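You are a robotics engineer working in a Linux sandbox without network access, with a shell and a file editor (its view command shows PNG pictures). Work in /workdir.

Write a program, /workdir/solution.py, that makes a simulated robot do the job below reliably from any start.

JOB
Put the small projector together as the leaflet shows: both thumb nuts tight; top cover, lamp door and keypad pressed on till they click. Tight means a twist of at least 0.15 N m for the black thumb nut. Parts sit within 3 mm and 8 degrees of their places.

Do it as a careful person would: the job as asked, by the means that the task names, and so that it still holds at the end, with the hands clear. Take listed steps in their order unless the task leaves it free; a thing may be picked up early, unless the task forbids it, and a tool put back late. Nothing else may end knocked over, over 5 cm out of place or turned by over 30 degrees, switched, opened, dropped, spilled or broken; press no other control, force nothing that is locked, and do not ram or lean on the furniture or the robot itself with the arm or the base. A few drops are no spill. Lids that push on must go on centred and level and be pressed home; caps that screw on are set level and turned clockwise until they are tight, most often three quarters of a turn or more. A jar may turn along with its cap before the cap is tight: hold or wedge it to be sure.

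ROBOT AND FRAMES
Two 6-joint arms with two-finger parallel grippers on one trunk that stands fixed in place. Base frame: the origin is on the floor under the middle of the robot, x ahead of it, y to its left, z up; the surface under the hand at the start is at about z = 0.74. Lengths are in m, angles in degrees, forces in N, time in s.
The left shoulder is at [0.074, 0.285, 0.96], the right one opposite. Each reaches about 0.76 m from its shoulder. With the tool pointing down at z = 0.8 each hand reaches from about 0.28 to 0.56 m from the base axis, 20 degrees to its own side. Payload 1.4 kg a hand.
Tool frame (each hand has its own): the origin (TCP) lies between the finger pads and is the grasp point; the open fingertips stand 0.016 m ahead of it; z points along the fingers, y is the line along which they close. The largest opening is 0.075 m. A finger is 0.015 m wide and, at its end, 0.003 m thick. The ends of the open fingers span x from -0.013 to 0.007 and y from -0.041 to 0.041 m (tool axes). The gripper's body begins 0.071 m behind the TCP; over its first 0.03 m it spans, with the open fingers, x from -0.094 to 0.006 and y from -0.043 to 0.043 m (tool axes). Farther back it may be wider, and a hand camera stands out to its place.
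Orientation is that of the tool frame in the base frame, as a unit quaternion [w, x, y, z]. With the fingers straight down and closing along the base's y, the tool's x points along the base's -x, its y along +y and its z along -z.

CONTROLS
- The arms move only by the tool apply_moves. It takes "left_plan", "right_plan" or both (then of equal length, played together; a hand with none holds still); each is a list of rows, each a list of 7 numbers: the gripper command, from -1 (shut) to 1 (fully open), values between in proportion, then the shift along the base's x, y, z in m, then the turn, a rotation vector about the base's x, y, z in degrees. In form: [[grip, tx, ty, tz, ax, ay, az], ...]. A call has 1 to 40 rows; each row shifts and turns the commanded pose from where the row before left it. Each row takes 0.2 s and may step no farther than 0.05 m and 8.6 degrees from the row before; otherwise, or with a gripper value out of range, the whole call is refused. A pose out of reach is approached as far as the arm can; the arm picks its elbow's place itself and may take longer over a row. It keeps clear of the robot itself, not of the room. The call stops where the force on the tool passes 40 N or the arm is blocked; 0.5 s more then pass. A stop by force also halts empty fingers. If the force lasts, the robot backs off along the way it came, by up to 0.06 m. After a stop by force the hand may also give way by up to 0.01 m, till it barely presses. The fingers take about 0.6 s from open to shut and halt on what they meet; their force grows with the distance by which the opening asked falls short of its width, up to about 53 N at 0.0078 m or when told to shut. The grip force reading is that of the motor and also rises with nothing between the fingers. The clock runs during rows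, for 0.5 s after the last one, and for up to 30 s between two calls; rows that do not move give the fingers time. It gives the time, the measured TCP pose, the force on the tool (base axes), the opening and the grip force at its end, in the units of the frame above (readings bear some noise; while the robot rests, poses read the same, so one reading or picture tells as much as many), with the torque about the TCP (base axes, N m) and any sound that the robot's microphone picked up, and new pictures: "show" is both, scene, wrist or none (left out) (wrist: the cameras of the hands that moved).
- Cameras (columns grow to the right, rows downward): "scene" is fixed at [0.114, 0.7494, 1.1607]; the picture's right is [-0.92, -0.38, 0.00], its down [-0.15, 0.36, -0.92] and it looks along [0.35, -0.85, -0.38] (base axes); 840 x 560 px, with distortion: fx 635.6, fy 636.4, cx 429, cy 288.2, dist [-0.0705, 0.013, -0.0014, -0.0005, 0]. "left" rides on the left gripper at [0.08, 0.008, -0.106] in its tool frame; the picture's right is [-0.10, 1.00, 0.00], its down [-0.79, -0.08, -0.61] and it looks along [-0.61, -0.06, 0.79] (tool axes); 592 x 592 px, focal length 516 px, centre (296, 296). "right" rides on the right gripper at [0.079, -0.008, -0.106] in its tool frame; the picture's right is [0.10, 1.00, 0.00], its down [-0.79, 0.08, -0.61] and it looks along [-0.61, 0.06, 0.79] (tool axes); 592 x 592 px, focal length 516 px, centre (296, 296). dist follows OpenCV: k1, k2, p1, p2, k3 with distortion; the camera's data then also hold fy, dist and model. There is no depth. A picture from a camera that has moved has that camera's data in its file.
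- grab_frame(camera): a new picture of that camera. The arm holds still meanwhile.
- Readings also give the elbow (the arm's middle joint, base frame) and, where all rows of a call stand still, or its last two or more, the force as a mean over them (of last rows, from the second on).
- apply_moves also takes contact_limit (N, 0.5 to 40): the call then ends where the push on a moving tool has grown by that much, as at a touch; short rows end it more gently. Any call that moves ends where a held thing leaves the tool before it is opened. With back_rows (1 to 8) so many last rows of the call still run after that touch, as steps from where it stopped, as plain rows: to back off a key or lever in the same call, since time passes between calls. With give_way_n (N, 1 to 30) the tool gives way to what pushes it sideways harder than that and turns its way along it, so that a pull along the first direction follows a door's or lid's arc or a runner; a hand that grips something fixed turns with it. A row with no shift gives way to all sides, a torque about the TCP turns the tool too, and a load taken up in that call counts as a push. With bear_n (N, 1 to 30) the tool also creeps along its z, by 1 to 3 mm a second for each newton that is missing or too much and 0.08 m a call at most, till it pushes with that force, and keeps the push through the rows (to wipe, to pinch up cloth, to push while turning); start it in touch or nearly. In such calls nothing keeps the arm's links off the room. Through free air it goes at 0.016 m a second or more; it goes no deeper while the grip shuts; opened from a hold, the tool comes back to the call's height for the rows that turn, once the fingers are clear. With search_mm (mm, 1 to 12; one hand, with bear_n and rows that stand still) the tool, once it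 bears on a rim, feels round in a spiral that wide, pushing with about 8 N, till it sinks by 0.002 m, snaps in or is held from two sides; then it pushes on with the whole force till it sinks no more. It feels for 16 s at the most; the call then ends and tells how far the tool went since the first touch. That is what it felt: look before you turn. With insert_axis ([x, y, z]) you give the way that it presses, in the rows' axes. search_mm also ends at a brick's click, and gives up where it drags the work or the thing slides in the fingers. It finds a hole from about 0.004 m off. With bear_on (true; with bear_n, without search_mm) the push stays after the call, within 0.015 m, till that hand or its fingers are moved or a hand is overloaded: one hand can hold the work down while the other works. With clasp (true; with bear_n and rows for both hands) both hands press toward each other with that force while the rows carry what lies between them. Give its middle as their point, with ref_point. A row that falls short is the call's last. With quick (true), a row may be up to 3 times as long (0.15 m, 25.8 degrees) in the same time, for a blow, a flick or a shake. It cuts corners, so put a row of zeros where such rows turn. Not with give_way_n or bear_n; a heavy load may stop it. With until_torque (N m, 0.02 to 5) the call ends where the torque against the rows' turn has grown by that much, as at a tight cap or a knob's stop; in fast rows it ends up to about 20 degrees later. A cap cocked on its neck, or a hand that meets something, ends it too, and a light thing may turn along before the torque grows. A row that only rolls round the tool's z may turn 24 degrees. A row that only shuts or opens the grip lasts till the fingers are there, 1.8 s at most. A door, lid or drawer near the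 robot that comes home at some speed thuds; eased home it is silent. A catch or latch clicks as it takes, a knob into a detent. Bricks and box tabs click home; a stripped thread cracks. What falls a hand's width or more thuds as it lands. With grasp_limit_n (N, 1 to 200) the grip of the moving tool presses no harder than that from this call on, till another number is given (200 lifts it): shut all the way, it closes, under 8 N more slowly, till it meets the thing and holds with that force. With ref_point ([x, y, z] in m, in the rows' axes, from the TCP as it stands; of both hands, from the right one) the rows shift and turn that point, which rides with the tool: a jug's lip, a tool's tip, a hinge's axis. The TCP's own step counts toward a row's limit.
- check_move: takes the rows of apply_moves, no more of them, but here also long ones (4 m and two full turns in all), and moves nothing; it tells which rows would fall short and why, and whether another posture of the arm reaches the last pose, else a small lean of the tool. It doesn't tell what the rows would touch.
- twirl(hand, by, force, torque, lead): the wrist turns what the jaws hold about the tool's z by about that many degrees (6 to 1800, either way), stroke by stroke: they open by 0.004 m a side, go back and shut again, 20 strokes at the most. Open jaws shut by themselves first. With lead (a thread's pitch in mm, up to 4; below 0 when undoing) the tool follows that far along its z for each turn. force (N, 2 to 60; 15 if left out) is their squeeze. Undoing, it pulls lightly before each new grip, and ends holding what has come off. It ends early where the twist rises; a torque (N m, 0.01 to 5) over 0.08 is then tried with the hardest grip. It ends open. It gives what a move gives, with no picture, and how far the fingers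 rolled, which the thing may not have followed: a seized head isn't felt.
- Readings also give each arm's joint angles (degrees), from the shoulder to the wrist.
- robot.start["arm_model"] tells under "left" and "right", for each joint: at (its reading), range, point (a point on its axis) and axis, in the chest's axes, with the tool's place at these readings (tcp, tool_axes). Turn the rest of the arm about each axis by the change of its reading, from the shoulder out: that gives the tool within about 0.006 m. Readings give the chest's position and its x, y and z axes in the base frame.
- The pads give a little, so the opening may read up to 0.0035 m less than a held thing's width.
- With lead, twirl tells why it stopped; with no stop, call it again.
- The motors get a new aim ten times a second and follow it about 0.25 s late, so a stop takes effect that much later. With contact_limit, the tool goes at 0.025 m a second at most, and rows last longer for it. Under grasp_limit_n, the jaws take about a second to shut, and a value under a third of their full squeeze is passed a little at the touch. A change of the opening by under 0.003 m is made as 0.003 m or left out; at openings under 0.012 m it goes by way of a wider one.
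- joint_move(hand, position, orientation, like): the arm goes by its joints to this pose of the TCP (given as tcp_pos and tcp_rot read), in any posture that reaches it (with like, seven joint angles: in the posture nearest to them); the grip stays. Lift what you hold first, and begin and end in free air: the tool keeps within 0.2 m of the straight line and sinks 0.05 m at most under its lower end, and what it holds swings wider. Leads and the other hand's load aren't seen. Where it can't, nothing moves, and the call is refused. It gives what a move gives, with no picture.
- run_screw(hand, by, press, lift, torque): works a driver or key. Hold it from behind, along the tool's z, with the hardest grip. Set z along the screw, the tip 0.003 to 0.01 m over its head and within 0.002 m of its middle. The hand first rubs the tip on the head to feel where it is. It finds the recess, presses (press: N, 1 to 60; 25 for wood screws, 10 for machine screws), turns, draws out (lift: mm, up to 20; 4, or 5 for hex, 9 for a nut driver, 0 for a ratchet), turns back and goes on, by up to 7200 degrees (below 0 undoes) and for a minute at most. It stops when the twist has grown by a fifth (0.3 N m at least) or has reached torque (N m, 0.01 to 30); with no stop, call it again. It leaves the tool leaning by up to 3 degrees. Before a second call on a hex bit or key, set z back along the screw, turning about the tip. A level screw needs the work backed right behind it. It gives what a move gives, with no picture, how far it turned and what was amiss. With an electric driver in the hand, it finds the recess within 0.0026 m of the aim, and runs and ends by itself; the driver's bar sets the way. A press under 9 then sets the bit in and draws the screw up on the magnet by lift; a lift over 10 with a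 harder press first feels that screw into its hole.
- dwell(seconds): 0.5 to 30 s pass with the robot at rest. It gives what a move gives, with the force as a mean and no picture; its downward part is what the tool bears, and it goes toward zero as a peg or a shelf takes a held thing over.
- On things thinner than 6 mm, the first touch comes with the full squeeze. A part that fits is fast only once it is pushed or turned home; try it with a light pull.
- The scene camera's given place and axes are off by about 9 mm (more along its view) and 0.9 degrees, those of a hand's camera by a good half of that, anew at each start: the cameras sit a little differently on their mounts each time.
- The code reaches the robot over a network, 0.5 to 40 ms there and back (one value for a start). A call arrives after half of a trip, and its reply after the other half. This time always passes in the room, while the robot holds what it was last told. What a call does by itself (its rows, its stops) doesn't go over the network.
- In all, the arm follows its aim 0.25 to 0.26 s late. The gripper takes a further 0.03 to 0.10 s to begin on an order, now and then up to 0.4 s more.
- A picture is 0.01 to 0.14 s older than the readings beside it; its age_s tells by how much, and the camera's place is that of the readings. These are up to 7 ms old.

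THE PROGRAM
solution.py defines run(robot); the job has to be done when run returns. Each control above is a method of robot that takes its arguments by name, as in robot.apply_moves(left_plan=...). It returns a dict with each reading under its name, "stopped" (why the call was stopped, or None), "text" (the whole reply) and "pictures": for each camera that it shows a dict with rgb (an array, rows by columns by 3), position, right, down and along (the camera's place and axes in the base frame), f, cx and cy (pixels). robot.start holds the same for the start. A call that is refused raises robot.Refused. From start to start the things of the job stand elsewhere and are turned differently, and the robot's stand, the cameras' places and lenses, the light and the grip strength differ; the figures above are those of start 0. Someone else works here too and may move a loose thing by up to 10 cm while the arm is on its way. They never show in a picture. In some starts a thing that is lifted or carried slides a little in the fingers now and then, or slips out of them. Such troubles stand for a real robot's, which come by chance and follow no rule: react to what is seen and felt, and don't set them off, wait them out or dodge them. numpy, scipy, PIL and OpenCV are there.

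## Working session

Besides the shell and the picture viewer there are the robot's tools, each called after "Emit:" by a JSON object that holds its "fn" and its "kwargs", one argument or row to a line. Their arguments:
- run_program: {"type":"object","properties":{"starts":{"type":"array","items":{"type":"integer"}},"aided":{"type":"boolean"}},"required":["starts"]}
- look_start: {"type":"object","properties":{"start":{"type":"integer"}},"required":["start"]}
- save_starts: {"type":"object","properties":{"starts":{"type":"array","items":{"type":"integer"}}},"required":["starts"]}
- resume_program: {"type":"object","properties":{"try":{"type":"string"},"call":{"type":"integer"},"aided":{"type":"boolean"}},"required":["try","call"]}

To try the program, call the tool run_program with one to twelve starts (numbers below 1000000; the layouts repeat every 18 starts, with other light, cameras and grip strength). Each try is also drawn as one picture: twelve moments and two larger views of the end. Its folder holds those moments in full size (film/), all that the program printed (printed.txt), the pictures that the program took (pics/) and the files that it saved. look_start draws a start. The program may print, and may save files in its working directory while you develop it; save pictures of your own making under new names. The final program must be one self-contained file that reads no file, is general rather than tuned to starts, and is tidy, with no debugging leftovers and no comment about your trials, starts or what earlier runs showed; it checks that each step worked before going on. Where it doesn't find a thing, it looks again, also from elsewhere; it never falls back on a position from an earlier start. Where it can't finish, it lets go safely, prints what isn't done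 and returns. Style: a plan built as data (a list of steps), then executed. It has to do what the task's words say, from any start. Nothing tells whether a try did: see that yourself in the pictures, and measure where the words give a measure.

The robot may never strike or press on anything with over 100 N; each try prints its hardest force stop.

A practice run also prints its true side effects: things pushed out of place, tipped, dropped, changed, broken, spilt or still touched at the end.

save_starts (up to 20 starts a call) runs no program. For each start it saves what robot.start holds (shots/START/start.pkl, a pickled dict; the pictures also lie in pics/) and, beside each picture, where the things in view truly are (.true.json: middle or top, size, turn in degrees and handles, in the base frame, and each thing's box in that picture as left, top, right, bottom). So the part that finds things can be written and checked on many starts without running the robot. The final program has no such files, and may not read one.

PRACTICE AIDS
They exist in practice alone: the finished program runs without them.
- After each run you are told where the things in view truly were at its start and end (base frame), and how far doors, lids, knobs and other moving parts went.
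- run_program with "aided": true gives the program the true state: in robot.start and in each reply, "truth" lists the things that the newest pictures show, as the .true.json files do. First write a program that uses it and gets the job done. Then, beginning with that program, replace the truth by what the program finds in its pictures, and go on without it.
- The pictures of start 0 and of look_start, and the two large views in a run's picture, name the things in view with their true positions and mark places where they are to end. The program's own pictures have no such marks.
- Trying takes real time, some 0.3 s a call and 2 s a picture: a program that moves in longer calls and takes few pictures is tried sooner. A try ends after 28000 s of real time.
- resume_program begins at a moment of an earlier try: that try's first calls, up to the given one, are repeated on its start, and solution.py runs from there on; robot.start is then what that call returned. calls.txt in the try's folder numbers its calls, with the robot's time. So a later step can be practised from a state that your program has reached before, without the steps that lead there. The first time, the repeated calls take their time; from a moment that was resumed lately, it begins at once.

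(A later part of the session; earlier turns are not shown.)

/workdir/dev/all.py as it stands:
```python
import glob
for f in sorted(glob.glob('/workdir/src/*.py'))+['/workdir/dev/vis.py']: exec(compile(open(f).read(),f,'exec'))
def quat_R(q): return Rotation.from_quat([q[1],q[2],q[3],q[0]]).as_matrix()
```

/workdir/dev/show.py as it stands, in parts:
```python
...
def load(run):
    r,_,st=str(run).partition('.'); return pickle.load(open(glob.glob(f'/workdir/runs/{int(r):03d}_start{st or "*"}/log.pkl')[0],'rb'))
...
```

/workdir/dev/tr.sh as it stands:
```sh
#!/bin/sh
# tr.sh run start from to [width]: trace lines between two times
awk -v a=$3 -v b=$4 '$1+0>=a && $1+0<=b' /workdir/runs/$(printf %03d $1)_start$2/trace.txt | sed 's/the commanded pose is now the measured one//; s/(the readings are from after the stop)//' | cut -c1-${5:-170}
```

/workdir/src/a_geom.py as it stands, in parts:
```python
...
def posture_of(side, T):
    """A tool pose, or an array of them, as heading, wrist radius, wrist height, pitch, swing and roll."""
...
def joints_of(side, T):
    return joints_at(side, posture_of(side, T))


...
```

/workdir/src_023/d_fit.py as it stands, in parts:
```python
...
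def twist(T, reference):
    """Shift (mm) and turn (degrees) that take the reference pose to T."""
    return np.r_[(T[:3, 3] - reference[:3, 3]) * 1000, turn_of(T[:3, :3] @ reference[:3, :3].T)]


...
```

```bash
cd /workdir; grep -n "STEP" runs/025_start1/trace.txt | awk '{printf "%s:%s ",$4,$2}'; echo; grep -E "TROUBLE|  ! " runs/025_start1/trace.txt | sed 's/the commanded pose is now the measured one//; s/(the readings are from after the stop)//' | cut -c1-210 | head -50
```

```text
0:0.0 1:99.4 2:171.9 3:213.6 4:284.2 5:343.8 6:402.8 7:440.6 8:492.0 9:566.2 10:614.5 11:695.2 12:792.6 13:905.2 14:995.1 tighten:STEP put:STEP tighten:STEP put:STEP press:STEP put:STEP press:STEP put:STEP press:STEP take:STEP 
 361.1       ! apply_moves {} {'stopped': 'stopped in row 5 (right hand): the force on the tool passed its limit at 40 N ; '}
 361.1   TROUBLE stopped in row 5 (right hand): the force on the tool passed its limit at 40 N ; 
 362.2       ! apply_moves {} {'stopped': 'stopped in row 3 (right hand): the force on the tool passed its limit at 40 N ; '}
 362.2   TROUBLE stopped in row 3 (right hand): the force on the tool passed its limit at 40 N ; 
 363.3       ! apply_moves {} {'stopped': 'stopped in row 3 (right hand): the force on the tool passed its limit at 40 N ; '}
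 363.3   TROUBLE stopped in row 3 (right hand): the force on the tool passed its limit at 40 N ; 
 364.3       ! apply_moves {} {'stopped': 'stopped in row 3 (right hand): the force on the tool passed its limit at 40 N ; '}
 364.3   TROUBLE stopped in row 3 (right hand): the force on the tool passed its limit at 40 N ; 
 365.4       ! apply_moves {} {'stopped': 'stopped in row 3 (right hand): the force on the tool passed its limit at 40 N ; '}
 365.4   TROUBLE stopped in row 3 (right hand): the force on the tool passed its limit at 40 N ; 
 366.4       ! apply_moves {} {'stopped': 'stopped in row 3 (right hand): the force on the tool passed its limit at 40 N ; '}
 366.4   TROUBLE stopped in row 3 (right hand): the force on the tool passed its limit at 40 N ; 
 367.8       ! apply_moves {} {'stopped': 'stopped in row 3 (right hand): the force on the tool passed its limit at 40 N ; '}
 367.8   TROUBLE stopped in row 3 (right hand): the force on the tool passed its limit at 40 N ; 
 369.1       ! apply_moves {} {'stopped': 'stopped in row 4 (right hand): the force on the tool passed its limit at 40 N ; '}
 369.1   TROUBLE stopped in row 4 (right hand): the force on the tool passed its limit at 40 N ; 
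 370.1       ! apply_moves {} {'stopped': 'stopped in row 3 (right hand): the force on the tool passed its limit at 40 N ; '}
 370.1   TROUBLE stopped in row 3 (right hand): the force on the tool passed its limit at 40 N ; 
 371.4       ! apply_moves {} {'stopped': 'stopped in row 3 (right hand): the force on the tool passed its limit at 40 N ; '}
 371.4   TROUBLE stopped in row 3 (right hand): the force on the tool passed its limit at 40 N ; 
1294.8       ! apply_moves {'quick': True} {'stopped': 'stopped in row 6 (right hand): the held thing left the tool; '}
1294.8   TROUBLE stopped in row 6 (right hand): the held thing left the tool; 
1309.5       ! apply_moves {'quick': True} {'stopped': 'stopped in row 6 (right hand): the held thing left the tool; '}
1309.5   TROUBLE stopped in row 6 (right hand): the held thing left the tool; 
1694.9       ! apply_moves {'quick': True} {'stopped': 'stopped in row 6 (right hand): the held thing left the tool; '}
1694.9   TROUBLE stopped in row 6 (right hand): the held thing left the tool; 
1784.2   TROUBLE no room to grip the top cover
1836.4       ! apply_moves {} {'heard': 'snap'}
1938.3       ! apply_moves {} {'heard': 'snap'}
2054.5       ! apply_moves {} {'heard': 'snap'}
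```

```bash
cd /workdir; awk '/STEP 16/,/STEP 17/' runs/025_start3/trace.txt | cut -c1-190 | head -75
```

```text
1072.4 STEP 16 put on the second thumb nut call 721
1072.4   PICK nut 2 right at [365.1  -9.6] tilt -0 w 22 
1076.7     see#124 case 0.91/583 d1.7,0.1 | nut 2 0.99/105 d0.8,0.1
1078.6     settled [ 0.4 -0.8 -0.3  0.  -0.5  0.1] 2s
1079.5     descended [ 0.  -0.4 -0.3  0.  -0.5  0.1]
1080.8     closed 21.4 28.0
1081.7     see#125 nut 2 0.90/80 d1.0,0.3 | case 0.92/339 d1.3,0.2
1081.7   INSERT nut 2 right tilt -0
1086.0     see#126 nut 2 0.93/77 d0.1,0.2 | case 0.92/452 d0.7,0.1 | nut 1 0.90/30 d0.4,0.1
1091.3     settled [ 0.7  0.1  1.1  0.2 -0.1  0.1] 5s
1091.3     see#127 nut 2 0.93/82 d0.2,0.1 | case 0.92/417 d0.4,0.1
1093.5     settled [-0.1 -0.   1.5 -0.1  0.  -0. ] 2s
1095.2     touches [ 0.8  3.4 -1.6 -0.1 -0.   0. ]
1096.5     see#128 nut 2 0.94/82 d0.3,0.1 | case 0.93/404 d0.3,0.0
1096.5     rim 811.0
1108.0     settled [-1.2 -0.2  0.4 -0.   0.3  0. ] 12s
1115.1     stirred [-1.9  0.7  0.4] -> [-0.9 -0.1  0.8  0.3  0.3  0.3] 3.4
1115.1     see#129 nut 2 0.93/82 d0.1,0.0 | case 0.91/428 d0.9,0.1
1115.1     touches [-0.7 -0.4 -1.3  0.4  0.4  0.3]
1115.1     felt False [-1.  -0.6  7.8  0.4  0.3  0.3] [1.5, 1.5, 3.4] z 811.0
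1117.1     see#130 nut 2 0.94/78 d0.4,0.1 | case 0.94/426 d0.7,0.0
1122.4     settled [-0.   0.1 -0.1  0.1  0.  -0.2] 5s
1129.9     stirred [-0.1 -0.8  0.9] -> [-1.1 -0.2  0.8  0.3  0.4  0.5] 2.8
1129.9     see#131 nut 2 0.92/80 d0.4,0.5 | case 0.90/418 d0.8,0.1
1129.9     touches [-0.6  0.1 -1.3  0.4 -0.1  0.4]
1129.9     felt False [-1.  -0.   7.8  0.4 -0.1  0.4] [-5.2, -2.0, 2.8] z 810.5
1131.9     see#132 nut 2 0.95/76 d0.5,0.2 | case 0.92/429 d1.1,0.1
1143.3     settled [ 1.   0.1  1.4 -0.1 -0.2 -0.3] 11s
1150.9     stirred [-0.4 -0.3  0.9] -> [-0.  -0.3  1.   0.2  0.4  0.4] 5.4
1150.9     see#133 nut 2 0.90/75 d0.1,0.2 | case 0.91/419 d1.2,0.1
1150.9     touches [-1.5  0.5 -0.8  0.1  0.2  0.6]
1150.9     felt False [-0.6  0.1  8.   0.1  0.2  0.6] [2.1, 2.0, 5.4] z 810.7
1152.9     see#134 nut 2 0.94/77 d0.4,0.2 | case 0.91/436 d0.7,0.1
1162.8     settled [ 0.3  0.1 -0.5 -0.  -0.  -0.1] 10s
1170.1     stirred [-1.2  0.2  0.8] -> [-0.5 -0.4  1.   0.7  0.8  0.1] 6.5
1170.1     see#135 nut 2 0.95/78 d0.1,0.1 | case 0.94/410 d1.1,0.1
1170.1     touches [-0.2 -0.8 -1.1  0.7  0.8  0.2]
1170.1     felt False [-1.3 -0.8  7.9  0.7  0.7  0.2] [2.8, 2.3, 6.5] z 810.3
1172.1     see#136 nut 2 0.94/76 d0.4,0.1 | case 0.93/446 d0.9,0.0
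1175.9     settled [-0.  -0.1  0.8 -0.  -0.1  0.1] 4s
1183.2     stirred [-0.6 -1.1  1. ] -> [-0.8 -0.7  1.1  0.4  0.4  0.3] 5.1
1183.2     see#137 nut 2 0.94/77 d0.1,0.1 | case 0.94/404 d1.1,0.1
1183.2     touches [-1.1  0.1 -1.   0.4  0.4  0.2]
1183.2     felt False [-1.5 -1.   7.9  0.4  0.4  0.2] [1.9, 2.2, 5.1] z 810.5
1185.2     see#138 nut 2 0.95/76 d0.3,0.2 | case 0.93/423 d0.6,0.1
1196.6     settled [ 0.1 -1.3  0.2 -0.2 -0.2  0.1] 11s
1203.9     stirred [-0.5 -0.3  1.1] -> [-0.6 -0.1  1.2  0.5  0.3  0.1] 5.1
1203.9     see#139 nut 2 0.95/76 d0.3,0.1 | case 0.94/418 d0.9,0.1
1203.9     touches [-1.2 -1.3 -1.2  0.6  0.4  0.2]
1203.9     felt False [-1.1 -0.6  7.8  0.6  0.3  0.2] [2.5, 1.1, 5.1] z 810.5
1205.9     see#140 nut 2 0.93/75 d0.3,0.1 | case 0.94/426 d0.3,0.1
1217.4     settled [ 1.4  0.   1.5  0.  -0.1 -0. ] 12s
1224.5     stirred [-1.4 -1.5  1.1] -> [-1.1 -1.2  1.1  0.2  1.  -0. ] 5.8
1224.5     see#141 nut 2 0.94/76 d0.2,0.1 | case 0.91/406 d1.1,0.0
1224.5     touches [-3.8 -0.2 -1.   0.3  1.  -0. ]
1224.5     felt False [-1.7 -0.8  7.9  0.3  1.  -0. ] [3.2, 0.9, 5.8] z 810.2
1226.4     see#142 nut 2 0.94/74 d0.4,0.2 | case 0.91/433 d0.8,0.1
1233.2     settled [ 0.1 -0.1 -0.2  0.   0.1 -0.1] 7s
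1240.5     stirred [-0.5 -0.7  0.9] -> [-1.   0.6  1.2  0.4  0.5  0.2] 5.5
1240.5     see#143 nut 2 0.94/75 d0.1,0.1 | case 0.91/414 d2.0,0.2
1240.5     touches [ 0.9 -1.3 -1.1  0.5  0.5  0. ]
1240.5     felt False [-1.1 -0.9  7.9  0.5  0.5  0. ] [2.8, 1.1, 5.5] z 810.4
1242.5     see#144 nut 2 0.91/73 d0.4,0.1 | case 0.94/421 d0.4,0.1
1242.5   TROUBLE the thumb nut does not go in
1242.5   RECOVER None
1244.3     see#145 nut 2 0.93/76 d0.2,0.2 | case 0.94/434 d0.4,0.2
1244.3   INSERT nut 2 right tilt -1
1247.1     see#146 nut 2 0.92/76 d0.1,0.1 | case 0.90/442 d1.7,0.1
1250.9     settled [-0.6  0.4  0.5 -0.2  0.1  0.1] 4s
1250.9     see#147 nut 2 0.94/78 d0.0,0.1 | case 0.92/384 s12 d2.1,0.3
1253.1     settled [ 0.9  0.3  2.   0.3 -0.3 -0.1] 2s
1254.8     touches [ 1.9  3.7 -1.7 -0.2  0.1  0.1]
1256.1     see#148 nut 2 0.96/77 d0.5,0.1 | case 0.91/367 d0.5,0.0
1256.1     rim 810.1
1262.9     settled [-0.1  0.2 -0.9  0.2  0.1 -0.3] 7s
```

```bash
cd /workdir; for f in runs/02[135]_*/trace.txt; do awk -v f=$(echo $f | sed 's/runs.0//; s/_start/./; s/.trace.txt//') '/INSERT/{n=$3 $4; h=$0; sub(/.*INSERT /,"",h); c=0; st=0} /stirred/{st++} /felt False/{c++} /felt True/{ if (n ~ /nut|spacer/) {s=$0; sub(/.*True /,"",s); sub(/\] .*/,"]",s); print f, h, "fails",c,"stirs",st,s}}' $f; done | sed 's/  */ /g' | sort -k2,2 -s
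```

```text
21.2 nut 1 right tilt 0 fails 0 stirs 1 [1. 0. 4.3 0.2 0.8 0.1]
21.2 nut 2 left tilt 0 fails 6 stirs 7 [-0.8 -2.7 3.9 0.1 0.6 -0.3]
23.4 nut 1 right tilt 0 fails 0 stirs 0 [ 0.7 -0.7 4.1 0. -0.2 0.1]
23.4 nut 2 right tilt 0 fails 0 stirs 0 [ 0. -1.2 2.8 -0.2 -0.1 0.1]
25.1 nut 1 right tilt 1 fails 3 stirs 3 [-0.2 0. 3.3 0.2 0. 0.3]
25.1 nut 2 right tilt 0 fails 7 stirs 7 [-0.1 0. 3.6 -0.1 0.1 0. ]
25.3 nut 1 right tilt -0 fails 0 stirs 0 [ 0.5 0.8 4. 0.5 -0. 0.2]
25.3 nut 2 right tilt -1 fails 1 stirs 1 [ 0.7 -0.6 3.9 0. -0.2 0.2]
25.6 nut 1 right tilt 0 fails 0 stirs 0 [ 0.3 -0.3 4. -0.1 -0.1 0.1]
25.6 nut 2 left tilt 0 fails 0 stirs 0 [ 0.9 0.4 3. 0.1 0.2 -0.4]
21.2 spacer 1 right tilt 0 fails 0 stirs 0 [-0.6 -0.5 23.2 -0.1 0.1 0.1]
21.2 spacer 2 right tilt 18 fails 0 stirs 0 [-0.5 -1. 24.1 -0.1 0.3 -0.1]
23.4 spacer 1 right tilt 0 fails 0 stirs 0 [-0.8 -0.6 25.2 0. 0.4 0.3]
23.4 spacer 2 right tilt -0 fails 1 stirs 1 [-0.9 -1.1 23.6 -0.4 0.2 -0.1]
25.1 spacer 1 right tilt -0 fails 1 stirs 1 [-1.4 -0. 24.1 0.1 0.2 -0. ]
25.1 spacer 1 right tilt -1 fails 0 stirs 0 [-1. -0.2 25.6 0.4 0.5 -0.1]
25.1 spacer 2 right tilt -0 fails 0 stirs 0 [-1.4 0.3 25. 0.1 0.1 0.1]
25.1 spacer 2 right tilt -1 fails 0 stirs 0 [-1.4 0.6 25.3 -0.1 0.3 -0.1]
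25.3 spacer 1 right tilt 0 fails 1 stirs 1 [-0.4 -0.6 23.7 -0.5 0.5 0.3]
25.3 spacer 2 right tilt -0 fails 0 stirs 0 [-0.3 -0.4 25.1 0. 0.3 -0.1]
25.6 spacer 1 right tilt 0 fails 0 stirs 0 [-1.2 -0.5 24.9 -0.3 0.4 -0.1]
25.6 spacer 2 right tilt 10 fails 1 stirs 1 [-1.3 -1.2 23.3 -0.5 0.4 0.1]
```

```bash
cd /workdir; dev/tr.sh 25 1 1225 1400 150 | grep -v "see#\|settled" | head -40; dev/tr.sh 25 1 343 376 150 | grep -v "TROUB\|RECOV\|  ! " | head
```

```text
1228.3     stroke 215 -0.08 (30,) [11, 8, 0] [-3.3 -1.8 -5.2 -0.2  2.7  0. ] 4.7 0.0 20.8
1238.2     closed 21.3 26.0
1243.9     stroke 215 0.00 (30,) [10, 7, 8] [-1.4  0.  -3.9  0.1  2.3  0. ] 7.0 0.08 20.8
1251.6     closed 21.6 27.7
1256.9     stroke 215 0.02 (30,) [10, 11, 10] [-2.4 -2.3 -3.5 -0.1  2.3  0. ] 8.1 0.1 21.3
1265.0     closed 21.8 26.0
1270.3     stroke 215 0.03 (30,) [8, 9, 11] [-2.5 -0.4 -3.3 -0.1  2.   0. ] 6.3 0.11 22.1
1278.0     closed 21.8 27.4
1284.2     stroke 214 0.12 (30,) [11, 7, 13] [-3.7 -3.1 -4.8 -0.9  2.4  0. ] 5.8 0.21 20.5
1291.9     closed 21.6 25.9
1294.8       ! apply_moves {'quick': True} {'stopped': 'stopped in row 6 (right hand): the held thing left the tool; '}
1294.8   TROUBLE stopped in row 6 (right hand): the held thing left the tool; 
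1294.8   RECOVER None
1307.1     closed 21.6 26.7
1309.5       ! apply_moves {'quick': True} {'stopped': 'stopped in row 6 (right hand): the held thing left the tool; '}
1309.5   TROUBLE stopped in row 6 (right hand): the held thing left the tool; 
1309.5   RECOVER None
1322.5     closed 21.3 26.4
1324.2     stroke 69 0.22 (30,) [8] [ 4.8 -0.8 -5.1  0.  -0.8 -0. ] 6.2 0.3 21.6
1330.7     closed 20.8 25.4
1332.4     stroke 69 0.22 (30,) [8] [ 4.3 -0.5 -6.1  0.1 -0.5 -0. ] 4.8 0.3 21.6
1335.3 STEP 16 put on the second thumb nut call 895
1335.3   PICK nut 2 left at [425.1 159.9] tilt -0 w 22 
1352.0     descended [-1.4  1.  -0.9 -0.1  0.  -0.2]
1353.3     closed 21.8 26.2
1354.1   SET nut 2 [424.  72.] -15 lean 0
1366.3     descended [ 0.9 -0.8  0.7 -0.1 -0.3  0.1]
1369.5   PICK nut 2 right at [422.4  71.1] tilt 0 w 22 
1389.6     descended [ 0.  -0.7  0.8  0.3  0.1 -0.2]
1390.8     closed 21.8 26.9
1391.5   INSERT nut 2 right tilt 0
 343.8     see#46 case 0.93/802 d1.0,0.1 | fan 0.81/193 d1.4,0.4 | blower 0.97/76 d0.8,0.0
 343.8     seated [-0.5 -0.3  1.2  0.2 -0.4  0.1]
 343.8 STEP 5 fit the lamp call 231
 343.8   PICK lamp right at [ 643.5 -349.5] tilt 25 w 8 
 349.2     see#47 case 0.16/67 d0.3,0.0 REJ | mains 0.36/528 d1.7,0.1 REJ | lamp 0.93/488 s24 d7.0,0.2
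 356.0     settled [-0.8 -0.8 -1.3 -0.2  0.1  0. ] 7s
 356.9     descended [-1.5  1.8 -0.8 -0.2  0.1  0. ]
 358.3     closed 7.3 45.6
 359.0     see#48 lamp 0.87/404 d0.7,0.9 | case 0.07/58 d0.2,0.0 REJ | cover 0.70/52 s15 d8.7,0.5 | mains 0.45/900 d0.3,0.0 REJ
 359.0   INSERT lamp right tilt 26
```

```bash
cd /workdir; cat > dev/mv2.py <<'E'
exec(open('dev/all.py').read())
import pickle,sys
np.set_printoptions(precision=1,suppress=True,linewidth=200)
r,s=sys.argv[1].split('.'); a,b=map(float,sys.argv[2:4])
for m in pickle.load(open(f'runs/{int(r):03d}_start{s}/moves.pkl','rb')):
    if a<=m['t']<=b:
        p=posture_of(m['side'],m['read']); print(m['t'],m['held'],m['read'][:3,3]*1000,joints_of(m['side'],m['read']),'r %.3f'%np.hypot(p[1],p[2]),m['F'],'STOP' if m['why'] else twist(m['aim'],m['read'])[:3])
E
python dev/mv2.py 25.1 356 380; for f in runs/02[135]_*/trace.txt; do awk '/INSERT/{n=$3} /stirred/{st=1} /felt/{ if(st) print n,$3; st=0}' $f; done | sort | uniq -c | paste -s
```

```text
356.0 None [ 648.3 -373.2  825.3] [ -8.4  66.7  38.7  47.9  76.  -39.2] r 0.504 [-3.4, 1.3, -0.7] [ 2.4 -2.2  1.7]
356.9 None [ 649.1 -376.   807.8] [ -8.6  67.8  40.5  45.1  75.9 -39.5] r 0.502 [11.6, -1.8, 2.4] [ 0.9 -0.4  0.9]
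358.3 None [ 648.4 -374.7  810.4] [ -8.7  66.8  42.1  44.3  75.3 -39.7] r 0.501 [2.4, -0.6, 0.9] [ 1.6 -1.7 -1.7]
359.0 lamp [ 645.5 -375.1  819.7] [ -8.8  66.2  40.9  46.6  75.2 -39.8] r 0.502 [-8.8, 1.7, -1.7] [ 5.2 -1.7  4.7]
361.1 lamp [ 618.8 -368.8  850.5] [ -8.7  65.5  33.7  60.7  74.7 -39.6] r 0.508 [-1.4, 0.5, -2.9] STOP
362.2 lamp [ 603.7 -366.5  838.3] [ -8.8  66.7  33.4  64.   74.5 -39.7] r 0.509 [10.2, -2.5, -0.6] STOP
363.3 lamp [ 599.  -365.3  845.1] [ -9.   65.7  33.8  65.3  73.6 -39.7] r 0.508 [-4.3, 0.6, -0.2] STOP
364.3 lamp [ 600.6 -365.4  847.4] [ -9.2  65.1  34.6  64.5  73.  -39.8] r 0.508 [-1.0, -0.2, 2.8] STOP
365.4 lamp [ 599.6 -365.7  844.1] [ -9.4  65.9  33.8  65.1  72.3 -40. ] r 0.508 [1.1, -0.5, -1.1] STOP
366.4 lamp [ 601.3 -365.9  843.8] [ -9.6  65.8  34.1  64.5  71.8 -40.1] r 0.508 [-3.1, 0.0, 0.1] STOP
367.8 lamp [ 592.9 -366.1  836.2] [ -9.8  66.7  34.   66.2  71.5 -40. ] r 0.508 [0.1, 0.2, -1.5] STOP
369.1 lamp [ 595.2 -368.5  840.6] [-10.1  66.9  32.6  66.8  71.1 -40.2] r 0.509 [-9.0, 1.9, -2.4] STOP
370.1 lamp [ 594.9 -368.6  841.8] [-10.2  65.9  34.3  65.8  71.  -40.3] r 0.508 [-3.5, 0.7, -1.4] STOP
371.4 lamp [ 593.7 -366.7  836.5] [-10.1  67.1  33.1  66.6  70.8 -40.2] r 0.509 [-0.7, 0.1, -3.3] STOP
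373.4 lamp [ 566.  -364.2  864.7] [-10.4  55.8  48.5  63.4  70.6 -40.3] r 0.493 [13.6, -2.4, -0.5] [ 6.7 -0.1  3. ]
375.0 lamp [ 568.5 -363.7  858.7] [-10.3  56.7  48.1  62.8  70.6 -40.3] r 0.493 [11.3, -3.4, -0.5] [ 4.2 -0.6  9. ]
375.7 lamp [ 567.1 -363.4  856.7] [-10.3  56.8  48.2  63.   70.5 -40.4] r 0.493 [11.1, -2.7, -0.9] [ 5.6 -0.9 11. ]
376.4 lamp [ 567.1 -363.4  856.7] [-10.3  56.8  48.2  63.   70.5 -40.4] r 0.493 [11.9, -2.2, 0.1] [ 5.6 -0.9 11. ]
379.8 lamp [ 524.9 -496.1  905.6] [-23.7  32.   84.2  30.4  82.  -21.5] r 0.422 [4.5, -1.7, 0.9] [-0.   0.3 -6.6]
      1 ballast False	      1 cover True	      1 door False	      1 door True	      1 keypad False	      1 lamp True	     25 nut False	      2 nut True	      4 spacer False	      2 video False
```

```bash
cd /workdir; dev/tr.sh 25 1 695 905 150 | grep -B3 -A2 "NOT SEATED" | grep -v settled; awk '/STEP 8/,/INSERT/' runs/025_start6/trace.txt | cut -c1-150 | grep -v settled| head -20;  awk '/STEP 13/,/INSERT/' runs/025_start3/trace.txt | cut -c1-150 | grep -v settled | head; awk '/STEP 4/,/STEP 5/' runs/025_start6/trace.txt | cut -c1-150 | grep -v settled
```

```text
 756.7     felt True [-1.4 -0.  24.1  0.1  0.2 -0. ] [-0.1, 0.1, 2.1] z 808.6
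 761.4     see#92 case 0.84/447 d0.6,0.1 | spacer 1 0.99/111 d2.4,0.2
 761.4     NOT SEATED [ 0.7  1.1  2.  -0.2  0.1  0. ]
 761.4   PICK spacer 1 right at [ 460.  -451.4] tilt -0 w 12 
 765.2     see#93 case 0.90/522 d0.5,0.1 | spacer 1 0.99/90 d0.8,0.2
--
 865.2     felt True [-1.4  0.3 25.   0.1  0.1  0.1] [0.3, -0.1, 1.5] z 810.8
 870.1     see#106 case 0.91/527 d0.6,0.1 | spacer 2 0.93/96 d2.1,0.5
 870.1     NOT SEATED [0.3 0.1 2.  0.5 0.2 0.1]
 870.1   PICK spacer 2 right at [ 459.1 -348.1] tilt 0 w 12 
 872.9     see#107 case 0.88/530 s10 d2.1,0.1 | spacer 2 0.88/77 d0.4,0.1
 506.3 STEP 8 fit the mains board call 334
 506.3   PICK mains right at [ 573.  -363.9] tilt 10 w 26 
 513.6     see#63 mains 0.88/900 d2.2,0.2
 521.2     descended [-0.3 -0.8  1.  -0.   0.1 -0.3]
 522.8     closed 25.5 29.3
 523.5     see#64 mains 0.83/822 d0.5,0.2
 523.5   INSERT mains right tilt 10
 773.9 STEP 13 put on the video board call 522
 773.9   PICK video left at [498.3 124.7] tilt 25 w 23 
 790.5   FORGET video
 790.5     see#96 case 0.93/98 d0.1,0.0 | video 0.01/758 d0.5,0.1 REJ | video~ 0.05/789 s13 d17.5,6.3 REJ | keypad 0.87/69 d0.5,0.1 | nut 1 0.86/58 d0
 790.5   TROUBLE the video board is not where it was
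 790.5   RECOVER video
 792.0   FIND case ['video']
 795.5     scan#97 left holder:1.9 speaker:1.8 spacer 2:1.9 lamp:2.1 video:1.9 blower:2.5 wheel:1.9 nut 1:1.7 fan:1.7 filter:3.2 keypad:2.4 ballast:1.
 795.5   PICK video left at [551.2  86.2] tilt 25 w 23 
 800.9     see#98 case 0.94/126 d2.2,0.2 | cover 0.84/41 d0.8,0.1 | video 0.88/832 d0.3,0.2 | nut 1 0.94/147 d0.2,0.1
 280.0 STEP 4 fit the exhaust fan call 170
 280.0   PICK fan right at [ 342.1 -444.1] tilt 0 w 50 
 294.2     see#35 holder 0.83/616 d1.9,0.2 | fan 0.87/343 d1.3,0.5 | blower 0.97/63 d0.3,0.0
 298.7     descended [-0.2  0.5  0.4  0.1  0.1 -0.5]
 300.0     closed 49.3 28.7
 301.0     see#36 fan 0.81/246 d1.0,0.4 | holder 0.88/265 d0.5,0.1
 301.0   SET fan [ 436.5 -621.7] 30 lean 90
 306.2     see#37 fan 0.85/248 d0.2,0.3 | blower 0.93/106 d1.8,0.1
 309.8     descended [ 0.1  0.5 -2.5  0.1  0.1 -0.6]
 312.6     see#38 fan 0.89/347 s9 d2.6,0.2
 312.6   PICK fan right at [ 436.6 -621.3] tilt 50 w 50 
 318.8     see#39 fan 0.89/405 d2.1,0.8
 324.5     descended [ 1.  -0.8  2.4 -0.1 -0.3 -0.2]
 325.7     closed 49.5 29.5
 326.4     see#40 fan 0.49/143 d1.1,0.1
 326.4   SET fan [ 352. -504.] 120 lean 0
 333.1     see#41 fan 0.79/159 d0.1,0.2 | holder 0.81/63 d2.1,0.1 | blower 0.82/211 d1.2,0.1
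 338.2     descended [ 1.5 -0.2 -3.6 -0.2 -0.8 -0.2]
 341.3     see#42 fan 0.87/185 s16 d3.5,0.3 | blower 0.79/190 s9 d2.1,0.1
 341.3   PICK fan right at [ 351.4 -503.4] tilt -0 w 50 
 344.4     see#43 holder 0.76/141 d1.3,0.1 | fan 0.88/284 d1.1,0.1 | ballast 0.54/115 d0.9,0.2 | blower 0.94/532 d0.3,0.1
 348.8     descended [-0.8  0.6 -0.3  0.1 -0.1 -0.1]
 350.1     closed 49.3 29.7
 350.9     see#44 fan 0.93/221 d0.8,0.2 | holder 0.46/81 d0.6,0.0 | blower 0.89/344 d0.3,0.1
 350.9   INSERT fan right tilt 0
 356.6     see#45 fan 0.87/196 d0.2,0.1 | case 0.95/624 d0.6,0.0 | cover 0.70/33 d0.5,0.1 | video 1.00/131 d0.4,0.1 | lamp 0.99/279 d0.5,0.1 | speaker
 361.7     see#46 fan 0.81/208 d0.1,0.0 | case 0.93/517 d1.5,0.2 | video 1.00/38 d0.4,0.1 | lamp 1.00/208 d0.3,0.1 | speaker 0.88/120 d0.1,0.1
 374.5     felt True [-1.1 -0.6  2.7  0.3  0.3  0.1] [0.0, -1.3, 0.4] z 800.2
 378.8     see#47 case 0.95/688 d0.8,0.1 | lamp 1.00/150 d0.6,0.0 | fan 0.83/192 d2.4,0.3 | speaker 0.86/112 d0.1,0.1
 378.8     seated [-1.1 -0.3  2.  -0.1 -0.3  0.1]
 378.8 STEP 5 fit the lamp call 242
```

```bash
cd /workdir; sed -n '/^class Outline/,/^def resemblance/p' src/d_fit.py
```

```text
class Outline:
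    """The points on a thing's edges that a view should show, and what the picture has near them."""

    def __init__(self, view, shape, T, others=(), most=900):
        self.view = view
        local = inv(view.camera) @ T
        e = shape.edge_points
        sight = e[:, :3] - inv(local)[:3, 3]
        front1, front2 = np.sum(sight * e[:, 6:9], 1) < 0, np.sum(sight * e[:, 9:12], 1) < 0
        rim = front1 != front2
        seen = carry(local, e[:, :3])
        keep = (rim | (front1 & front2 & (e[:, 12] == 0))) & (seen[:, 2] > 0.03) & view.inside(view.pixels(seen), 4)
        keep = np.flatnonzero(keep)
        if len(keep) > 3 * most:
            keep = keep[np.linspace(0, len(keep) - 1, 3 * most).astype(int)]
        e, sight, rim, seen = e[keep], sight[keep], rim[keep], seen[keep]
        across = np.cross(sight, e[:, 3:6])
        across /= np.linalg.norm(across, axis=1)[:, None] + 1e-12
        n1, n2, bevel = e[:, 6:9], e[:, 9:12], e[:, 13:14] * (1 - e[:, 12:13])
        across *= np.where(np.sum(across * (n1 + n2), 1) < 0, -1, 1)[:, None]
        normal = (across @ local[:3, :3].T)[:, :2]
        normal /= np.linalg.norm(normal, axis=1)[:, None] + 1e-12
        spots = view.pixels(seen)
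        n = len(spots)
        scene = [(shape, T), *others, *view.fingers]
        probes = np.vstack([spots + normal * step for step in (-0.6, 0.6, -2.0, 2.0)])
        depth, thing, face, colour = (a.reshape(4, n, *a.shape[1:]) for a in view.draw(probes, scene))
        own = (thing == 0) & (shape.owner[face * (thing == 0)] == e[:, 15])
        good = (own[0] | own[1]) & (depth[:2].min(0) > seen[:, 2] - 0.002)
        good &= ~((thing[2:] > 0) & (depth[2:] < seen[:, 2])).any(0)
        self.inner, self.outer = colour[2] @ TO_OPPONENT, colour[3] @ TO_OPPONENT
        contrast = np.linalg.norm(self.outer - self.inner, axis=1)
        good &= (contrast > 14) & (np.abs(colour[0] - colour[2]).max(1) + np.abs(colour[1] - colour[3]).max(1) < 25)
        nearer = np.where((np.sum(across * n1, 1) < np.sum(across * n2, 1))[:, None], n1, n2)
        points = e[:, :3] - bevel * np.where(rim[:, None], nearer, (n1 + n2) / 2)
        good = np.flatnonzero(good)
        if len(good) > most:
            good = good[np.linspace(0, len(good) - 1, most).astype(int)]
        self.points, self.normal, self.solid = points[good], normal[good], e[good, 15].astype(int)
        self.inner, self.outer = self.inner[good], self.outer[good]
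        self.trust = e[good, 14] * np.clip(contrast[good] / 50, 0.3, 1) * np.where(rim[good] | (bevel[good, 0] == 0), 1, 0.4)
        self.spots = view.pixels(carry(local, self.points))

    def __len__(self):
        return len(self.points)

    def search(self, reach):
        """Rates each place within reach pixels across each edge, and keeps the best few."""
        steps = np.arange(-reach - 3, reach + 3.01, 0.5)
        along = self.normal[:, ::-1] * (-1, 1)
        line = self.spots[:, None] + self.normal[:, None] * steps[:, None]
        shades = sum(self.view.sample(self.view.opponent, line + along[:, None] * k) for k in (-1.2, 0, 1.2)) / 3
        wanted = self.outer - self.inner
        contrast = np.linalg.norm(wanted, axis=1)[:, None]
        level = np.einsum("nsc,nc->ns", shades, wanted / contrast)
        slope = level[:, 4:] - level[:, :-4]
        before, after = shades[:, 1:-11], shades[:, 11:-1]
        step = after - before
        rise = level[:, 11:-1] - level[:, 1:-11]
        likeness = np.clip(rise / (np.linalg.norm(step, axis=2) + 2), 0, 1) ** 2
        weights = np.array([0.5, 1.0, 1.0])
        off = sum(np.sum(((found - due[:, None]) * weights) ** 2, 2) for found, due in ((before, self.inner), (after, self.outer)))
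        middle = slope[:, 4:-4]
        quality = np.clip(middle / (0.3 * contrast + 3), 0, 1) * likeness / (1 + off / 60 ** 2)
        left, right = slope[:, 3:-5], slope[:, 5:-3]
        quality *= (middle >= left) & (middle > right)
        best = np.argsort(-quality, 1)[:, :4]
        pick = lambda a: np.take_along_axis(a, best, 1)
        bend = np.minimum(pick(left + right - 2 * middle), -1e-6)
        self.found = steps[6:-6][best] + np.clip(0.25 * pick(left - right) / bend, -0.25, 0.25)
        self.quality = pick(quality)

    def misses(self, local, spread):
        """For a pose in the camera: pixels to the matching edges, their weights, the points, the slopes."""
        seen = carry(local, self.points)
        moved = np.sum((self.view.pixels(seen) - self.spots) * self.normal, 1)
        miss = self.found - moved[:, None]
        weight = self.quality / (1 + (miss / spread) ** 2) ** 2
        best = weight.argmax(1)
        rows = np.arange(len(best))
        slopes = np.c_[self.normal, -np.sum(self.normal * seen[:, :2], 1) / seen[:, 2]] * (self.view.f / seen[:, 2:])
        return miss[rows, best], weight[rows, best] * self.trust, seen, slopes

    def best_shift(self, reach):
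        """The shift in the picture that puts the most points on edges."""
        grid = np.mgrid[-reach:reach + 1, -reach:reach + 1].reshape(2, -1).T
        grid = grid[np.hypot(*grid.T) <= reach]
        steps = np.arange(-reach, reach + 1)
        table = (self.quality[:, :, None] / (1 + ((self.found[:, :, None] - steps) / 2.0) ** 2)).max(1)
        index = np.rint(self.normal @ grid.T).astype(int) + reach
        votes = self.trust @ np.take_along_axis(table, index, 1)
        return grid[np.argmax(votes * (1 - 0.1 * np.sum(grid ** 2, 1) / reach ** 2))]


class Fit:
    """A fitted pose, with the share of edge points that matched and the information of the picture."""

    def __init__(self, T, share=0.0, count=0, information=None):
        self.T, self.share, self.count = T, share, count
        self.information = np.zeros((6, 6)) if information is None else information


def twist(T, reference):
    """Shift (mm) and turn (degrees) that take the reference pose to T."""
    return np.r_[(T[:3, 3] - reference[:3, 3]) * 1000, turn_of(T[:3, :3] @ reference[:3, :3].T)]


def twisted(T, by):
    return pose(T[:3, 3] + by[:3] / 1000, turn(by[3:]) @ T[:3, :3])


def belief(shift, turning, axes=np.eye(3)):
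    """Information matrix of spreads in mm and degrees along and about the given axes."""
    spreads = np.r_[np.ones(3) * shift, np.ones(3) * turning]
    frame = np.kron(np.eye(2), axes)
    return frame @ np.diag(spreads ** -2.0) @ frame.T


def fit_pose(view, shape, T, prior, others=(), reach=14, expected=None):
    """Moves a thing's model from pose T onto its edges in the picture."""
    expected = T if expected is None else expected
    back, R = inv(view.camera), view.camera[:3, :3]
    result = Fit(T)
    for span, spreads in ((reach, (5, 4, 3, 3, 2)), (7, (3, 2, 2, 1.5)), (4, (1.5, 1, 1, 1))):
        if span > reach:
            continue
        outline = Outline(view, shape, T, others)
        if len(outline) < 12:
            return Fit(T)
        outline.search(span)
        if span > 7:
            shift = outline.best_shift(span)
            depth = carry(back @ T, outline.points)[:, 2].mean()
            T = shifted(T, R @ np.r_[shift * depth / view.f, 0])
        noise = 0.5 * np.sqrt(max(1.0, outline.trust.sum() / 25))
        for spread in spreads:
            miss, weight, seen, slopes = outline.misses(back @ T, spread)
            slopes = slopes @ R.T
            arms = carry(view.camera, seen) - T[:3, 3]
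            J = np.c_[slopes / 1000, np.radians(np.cross(arms, slopes))]
            information = (J.T * weight) @ J / noise ** 2
            pull = (J.T * weight) @ miss / noise ** 2 - prior @ twist(T, expected)
            T = twisted(T, np.linalg.solve(information + prior, pull))
        miss, weight = outline.misses(back @ T, 2.5)[:2]
        matched = np.clip(weight / outline.trust / 0.35, 0, 1) * (np.abs(miss) < 1.8)
        result = Fit(T, float(matched @ outline.trust / outline.trust.sum()), len(outline), information)
    return result
```

```bash
cd /workdir; dev/tr.sh 25 6 523.5 580 170 | grep -v settled | head -22; dev/tr.sh 25 14 0 400 190 | grep "CHART" | cut -c1-20; grep CHART runs/025_start14/trace.txt | grep -o "'lamp': ([^)]*)"; dev/tr.sh 25 1 1765 1800 200 | grep -v settled | head
```

```text
 523.5     see#64 mains 0.83/822 d0.5,0.2
 523.5   INSERT mains right tilt 10
 525.9       ! apply_moves {} {'stopped': 'stopped in row 3 (right hand): the held thing left the tool; '}
 525.9   TROUBLE stopped in row 3 (right hand): the held thing left the tool; 
 525.9   RECOVER None
 525.9   FORGET mains
 528.7   FIND case ['mains']
 534.1     scan#65 right mains:1.9 holder:1.8 spacer 1:1.7 | missing 0
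 534.1   PICK mains right at [ 570.2 -363.9] tilt 10 w 26 
 538.0     see#66 mains 0.87/900 d2.2,0.1
 545.5     descended [ 2.7  1.1  1.1 -0.1 -0.1  0.2]
 546.9     closed 25.5 27.6
 547.6     see#67 mains 0.84/803 d0.5,0.4
 547.6   INSERT mains right tilt 10
 553.3     see#68 mains 0.80/805 d0.1,0.2 | case 0.94/423 d1.0,0.1 | cover 0.99/143 d0.6,0.0 | keypad 0.98/365 d0.1,0.1
 558.5     see#69 mains 0.64/784 d0.0,0.1 | case 0.91/489 d0.8,0.1 | cover 1.00/42 d0.7,0.1 | keypad 0.93/149 d0.6,0.1
 568.6     felt True [ 0.2 -1.2  0.2 -0.4  0.3 -0. ] [-5.7, -5.6, 4.4] z 776.8
 573.1     see#70 case 0.92/688 d1.1,0.2 | cover 0.82/116 d1.6,0.2 | mains 0.85/900 d1.4,0.4 | keypad 0.98/361 d0.3,0.0
 573.1     seated [ 0.2 -0.1  1.3  0.2  0.1  0.3]
 573.1 STEP 9 fit the filter call 384
 573.1   PICK filter right at [ 360.4 -215. ] tilt -10 w 10 
 579.0     see#71 holder 0.93/421 d2.7,0.2 | filter 0.79/186 d1.0,0.1 | nut 1 0.80/32 d0.7,0.3 | spacer 2 1.00/43 s12 d0.6,2.3
  80.1   CHART [] {'
'lamp': (813, -346, 740, -33, 0)
1766.5     descended [-0.3  0.  -1.   0.   0.3  0.1]
1769.4     see#194 cover 0.41/122 s13 d3.0,0.7 | holder 0.45/36 d1.8,0.2 REJ
1769.4   PICK cover right at [519.7 120.1] tilt -10 w 27 
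1784.2     see#195 cover 0.72/293 d1.7,0.3 | holder 0.45/308 d1.7,0.1
1784.2   TROUBLE no room to grip the top cover
1784.2   RECOVER None
1786.0   PICK cover right at [521. 121.] tilt -20 w 27 
1788.1     see#196 cover 0.76/315 d1.5,0.1 | holder 0.54/198 d1.0,0.1
1792.5     descended [-0.4  0.1 -0.4 -0.2  0.3  0.3]
1794.1     closed 26.8 45.4
```

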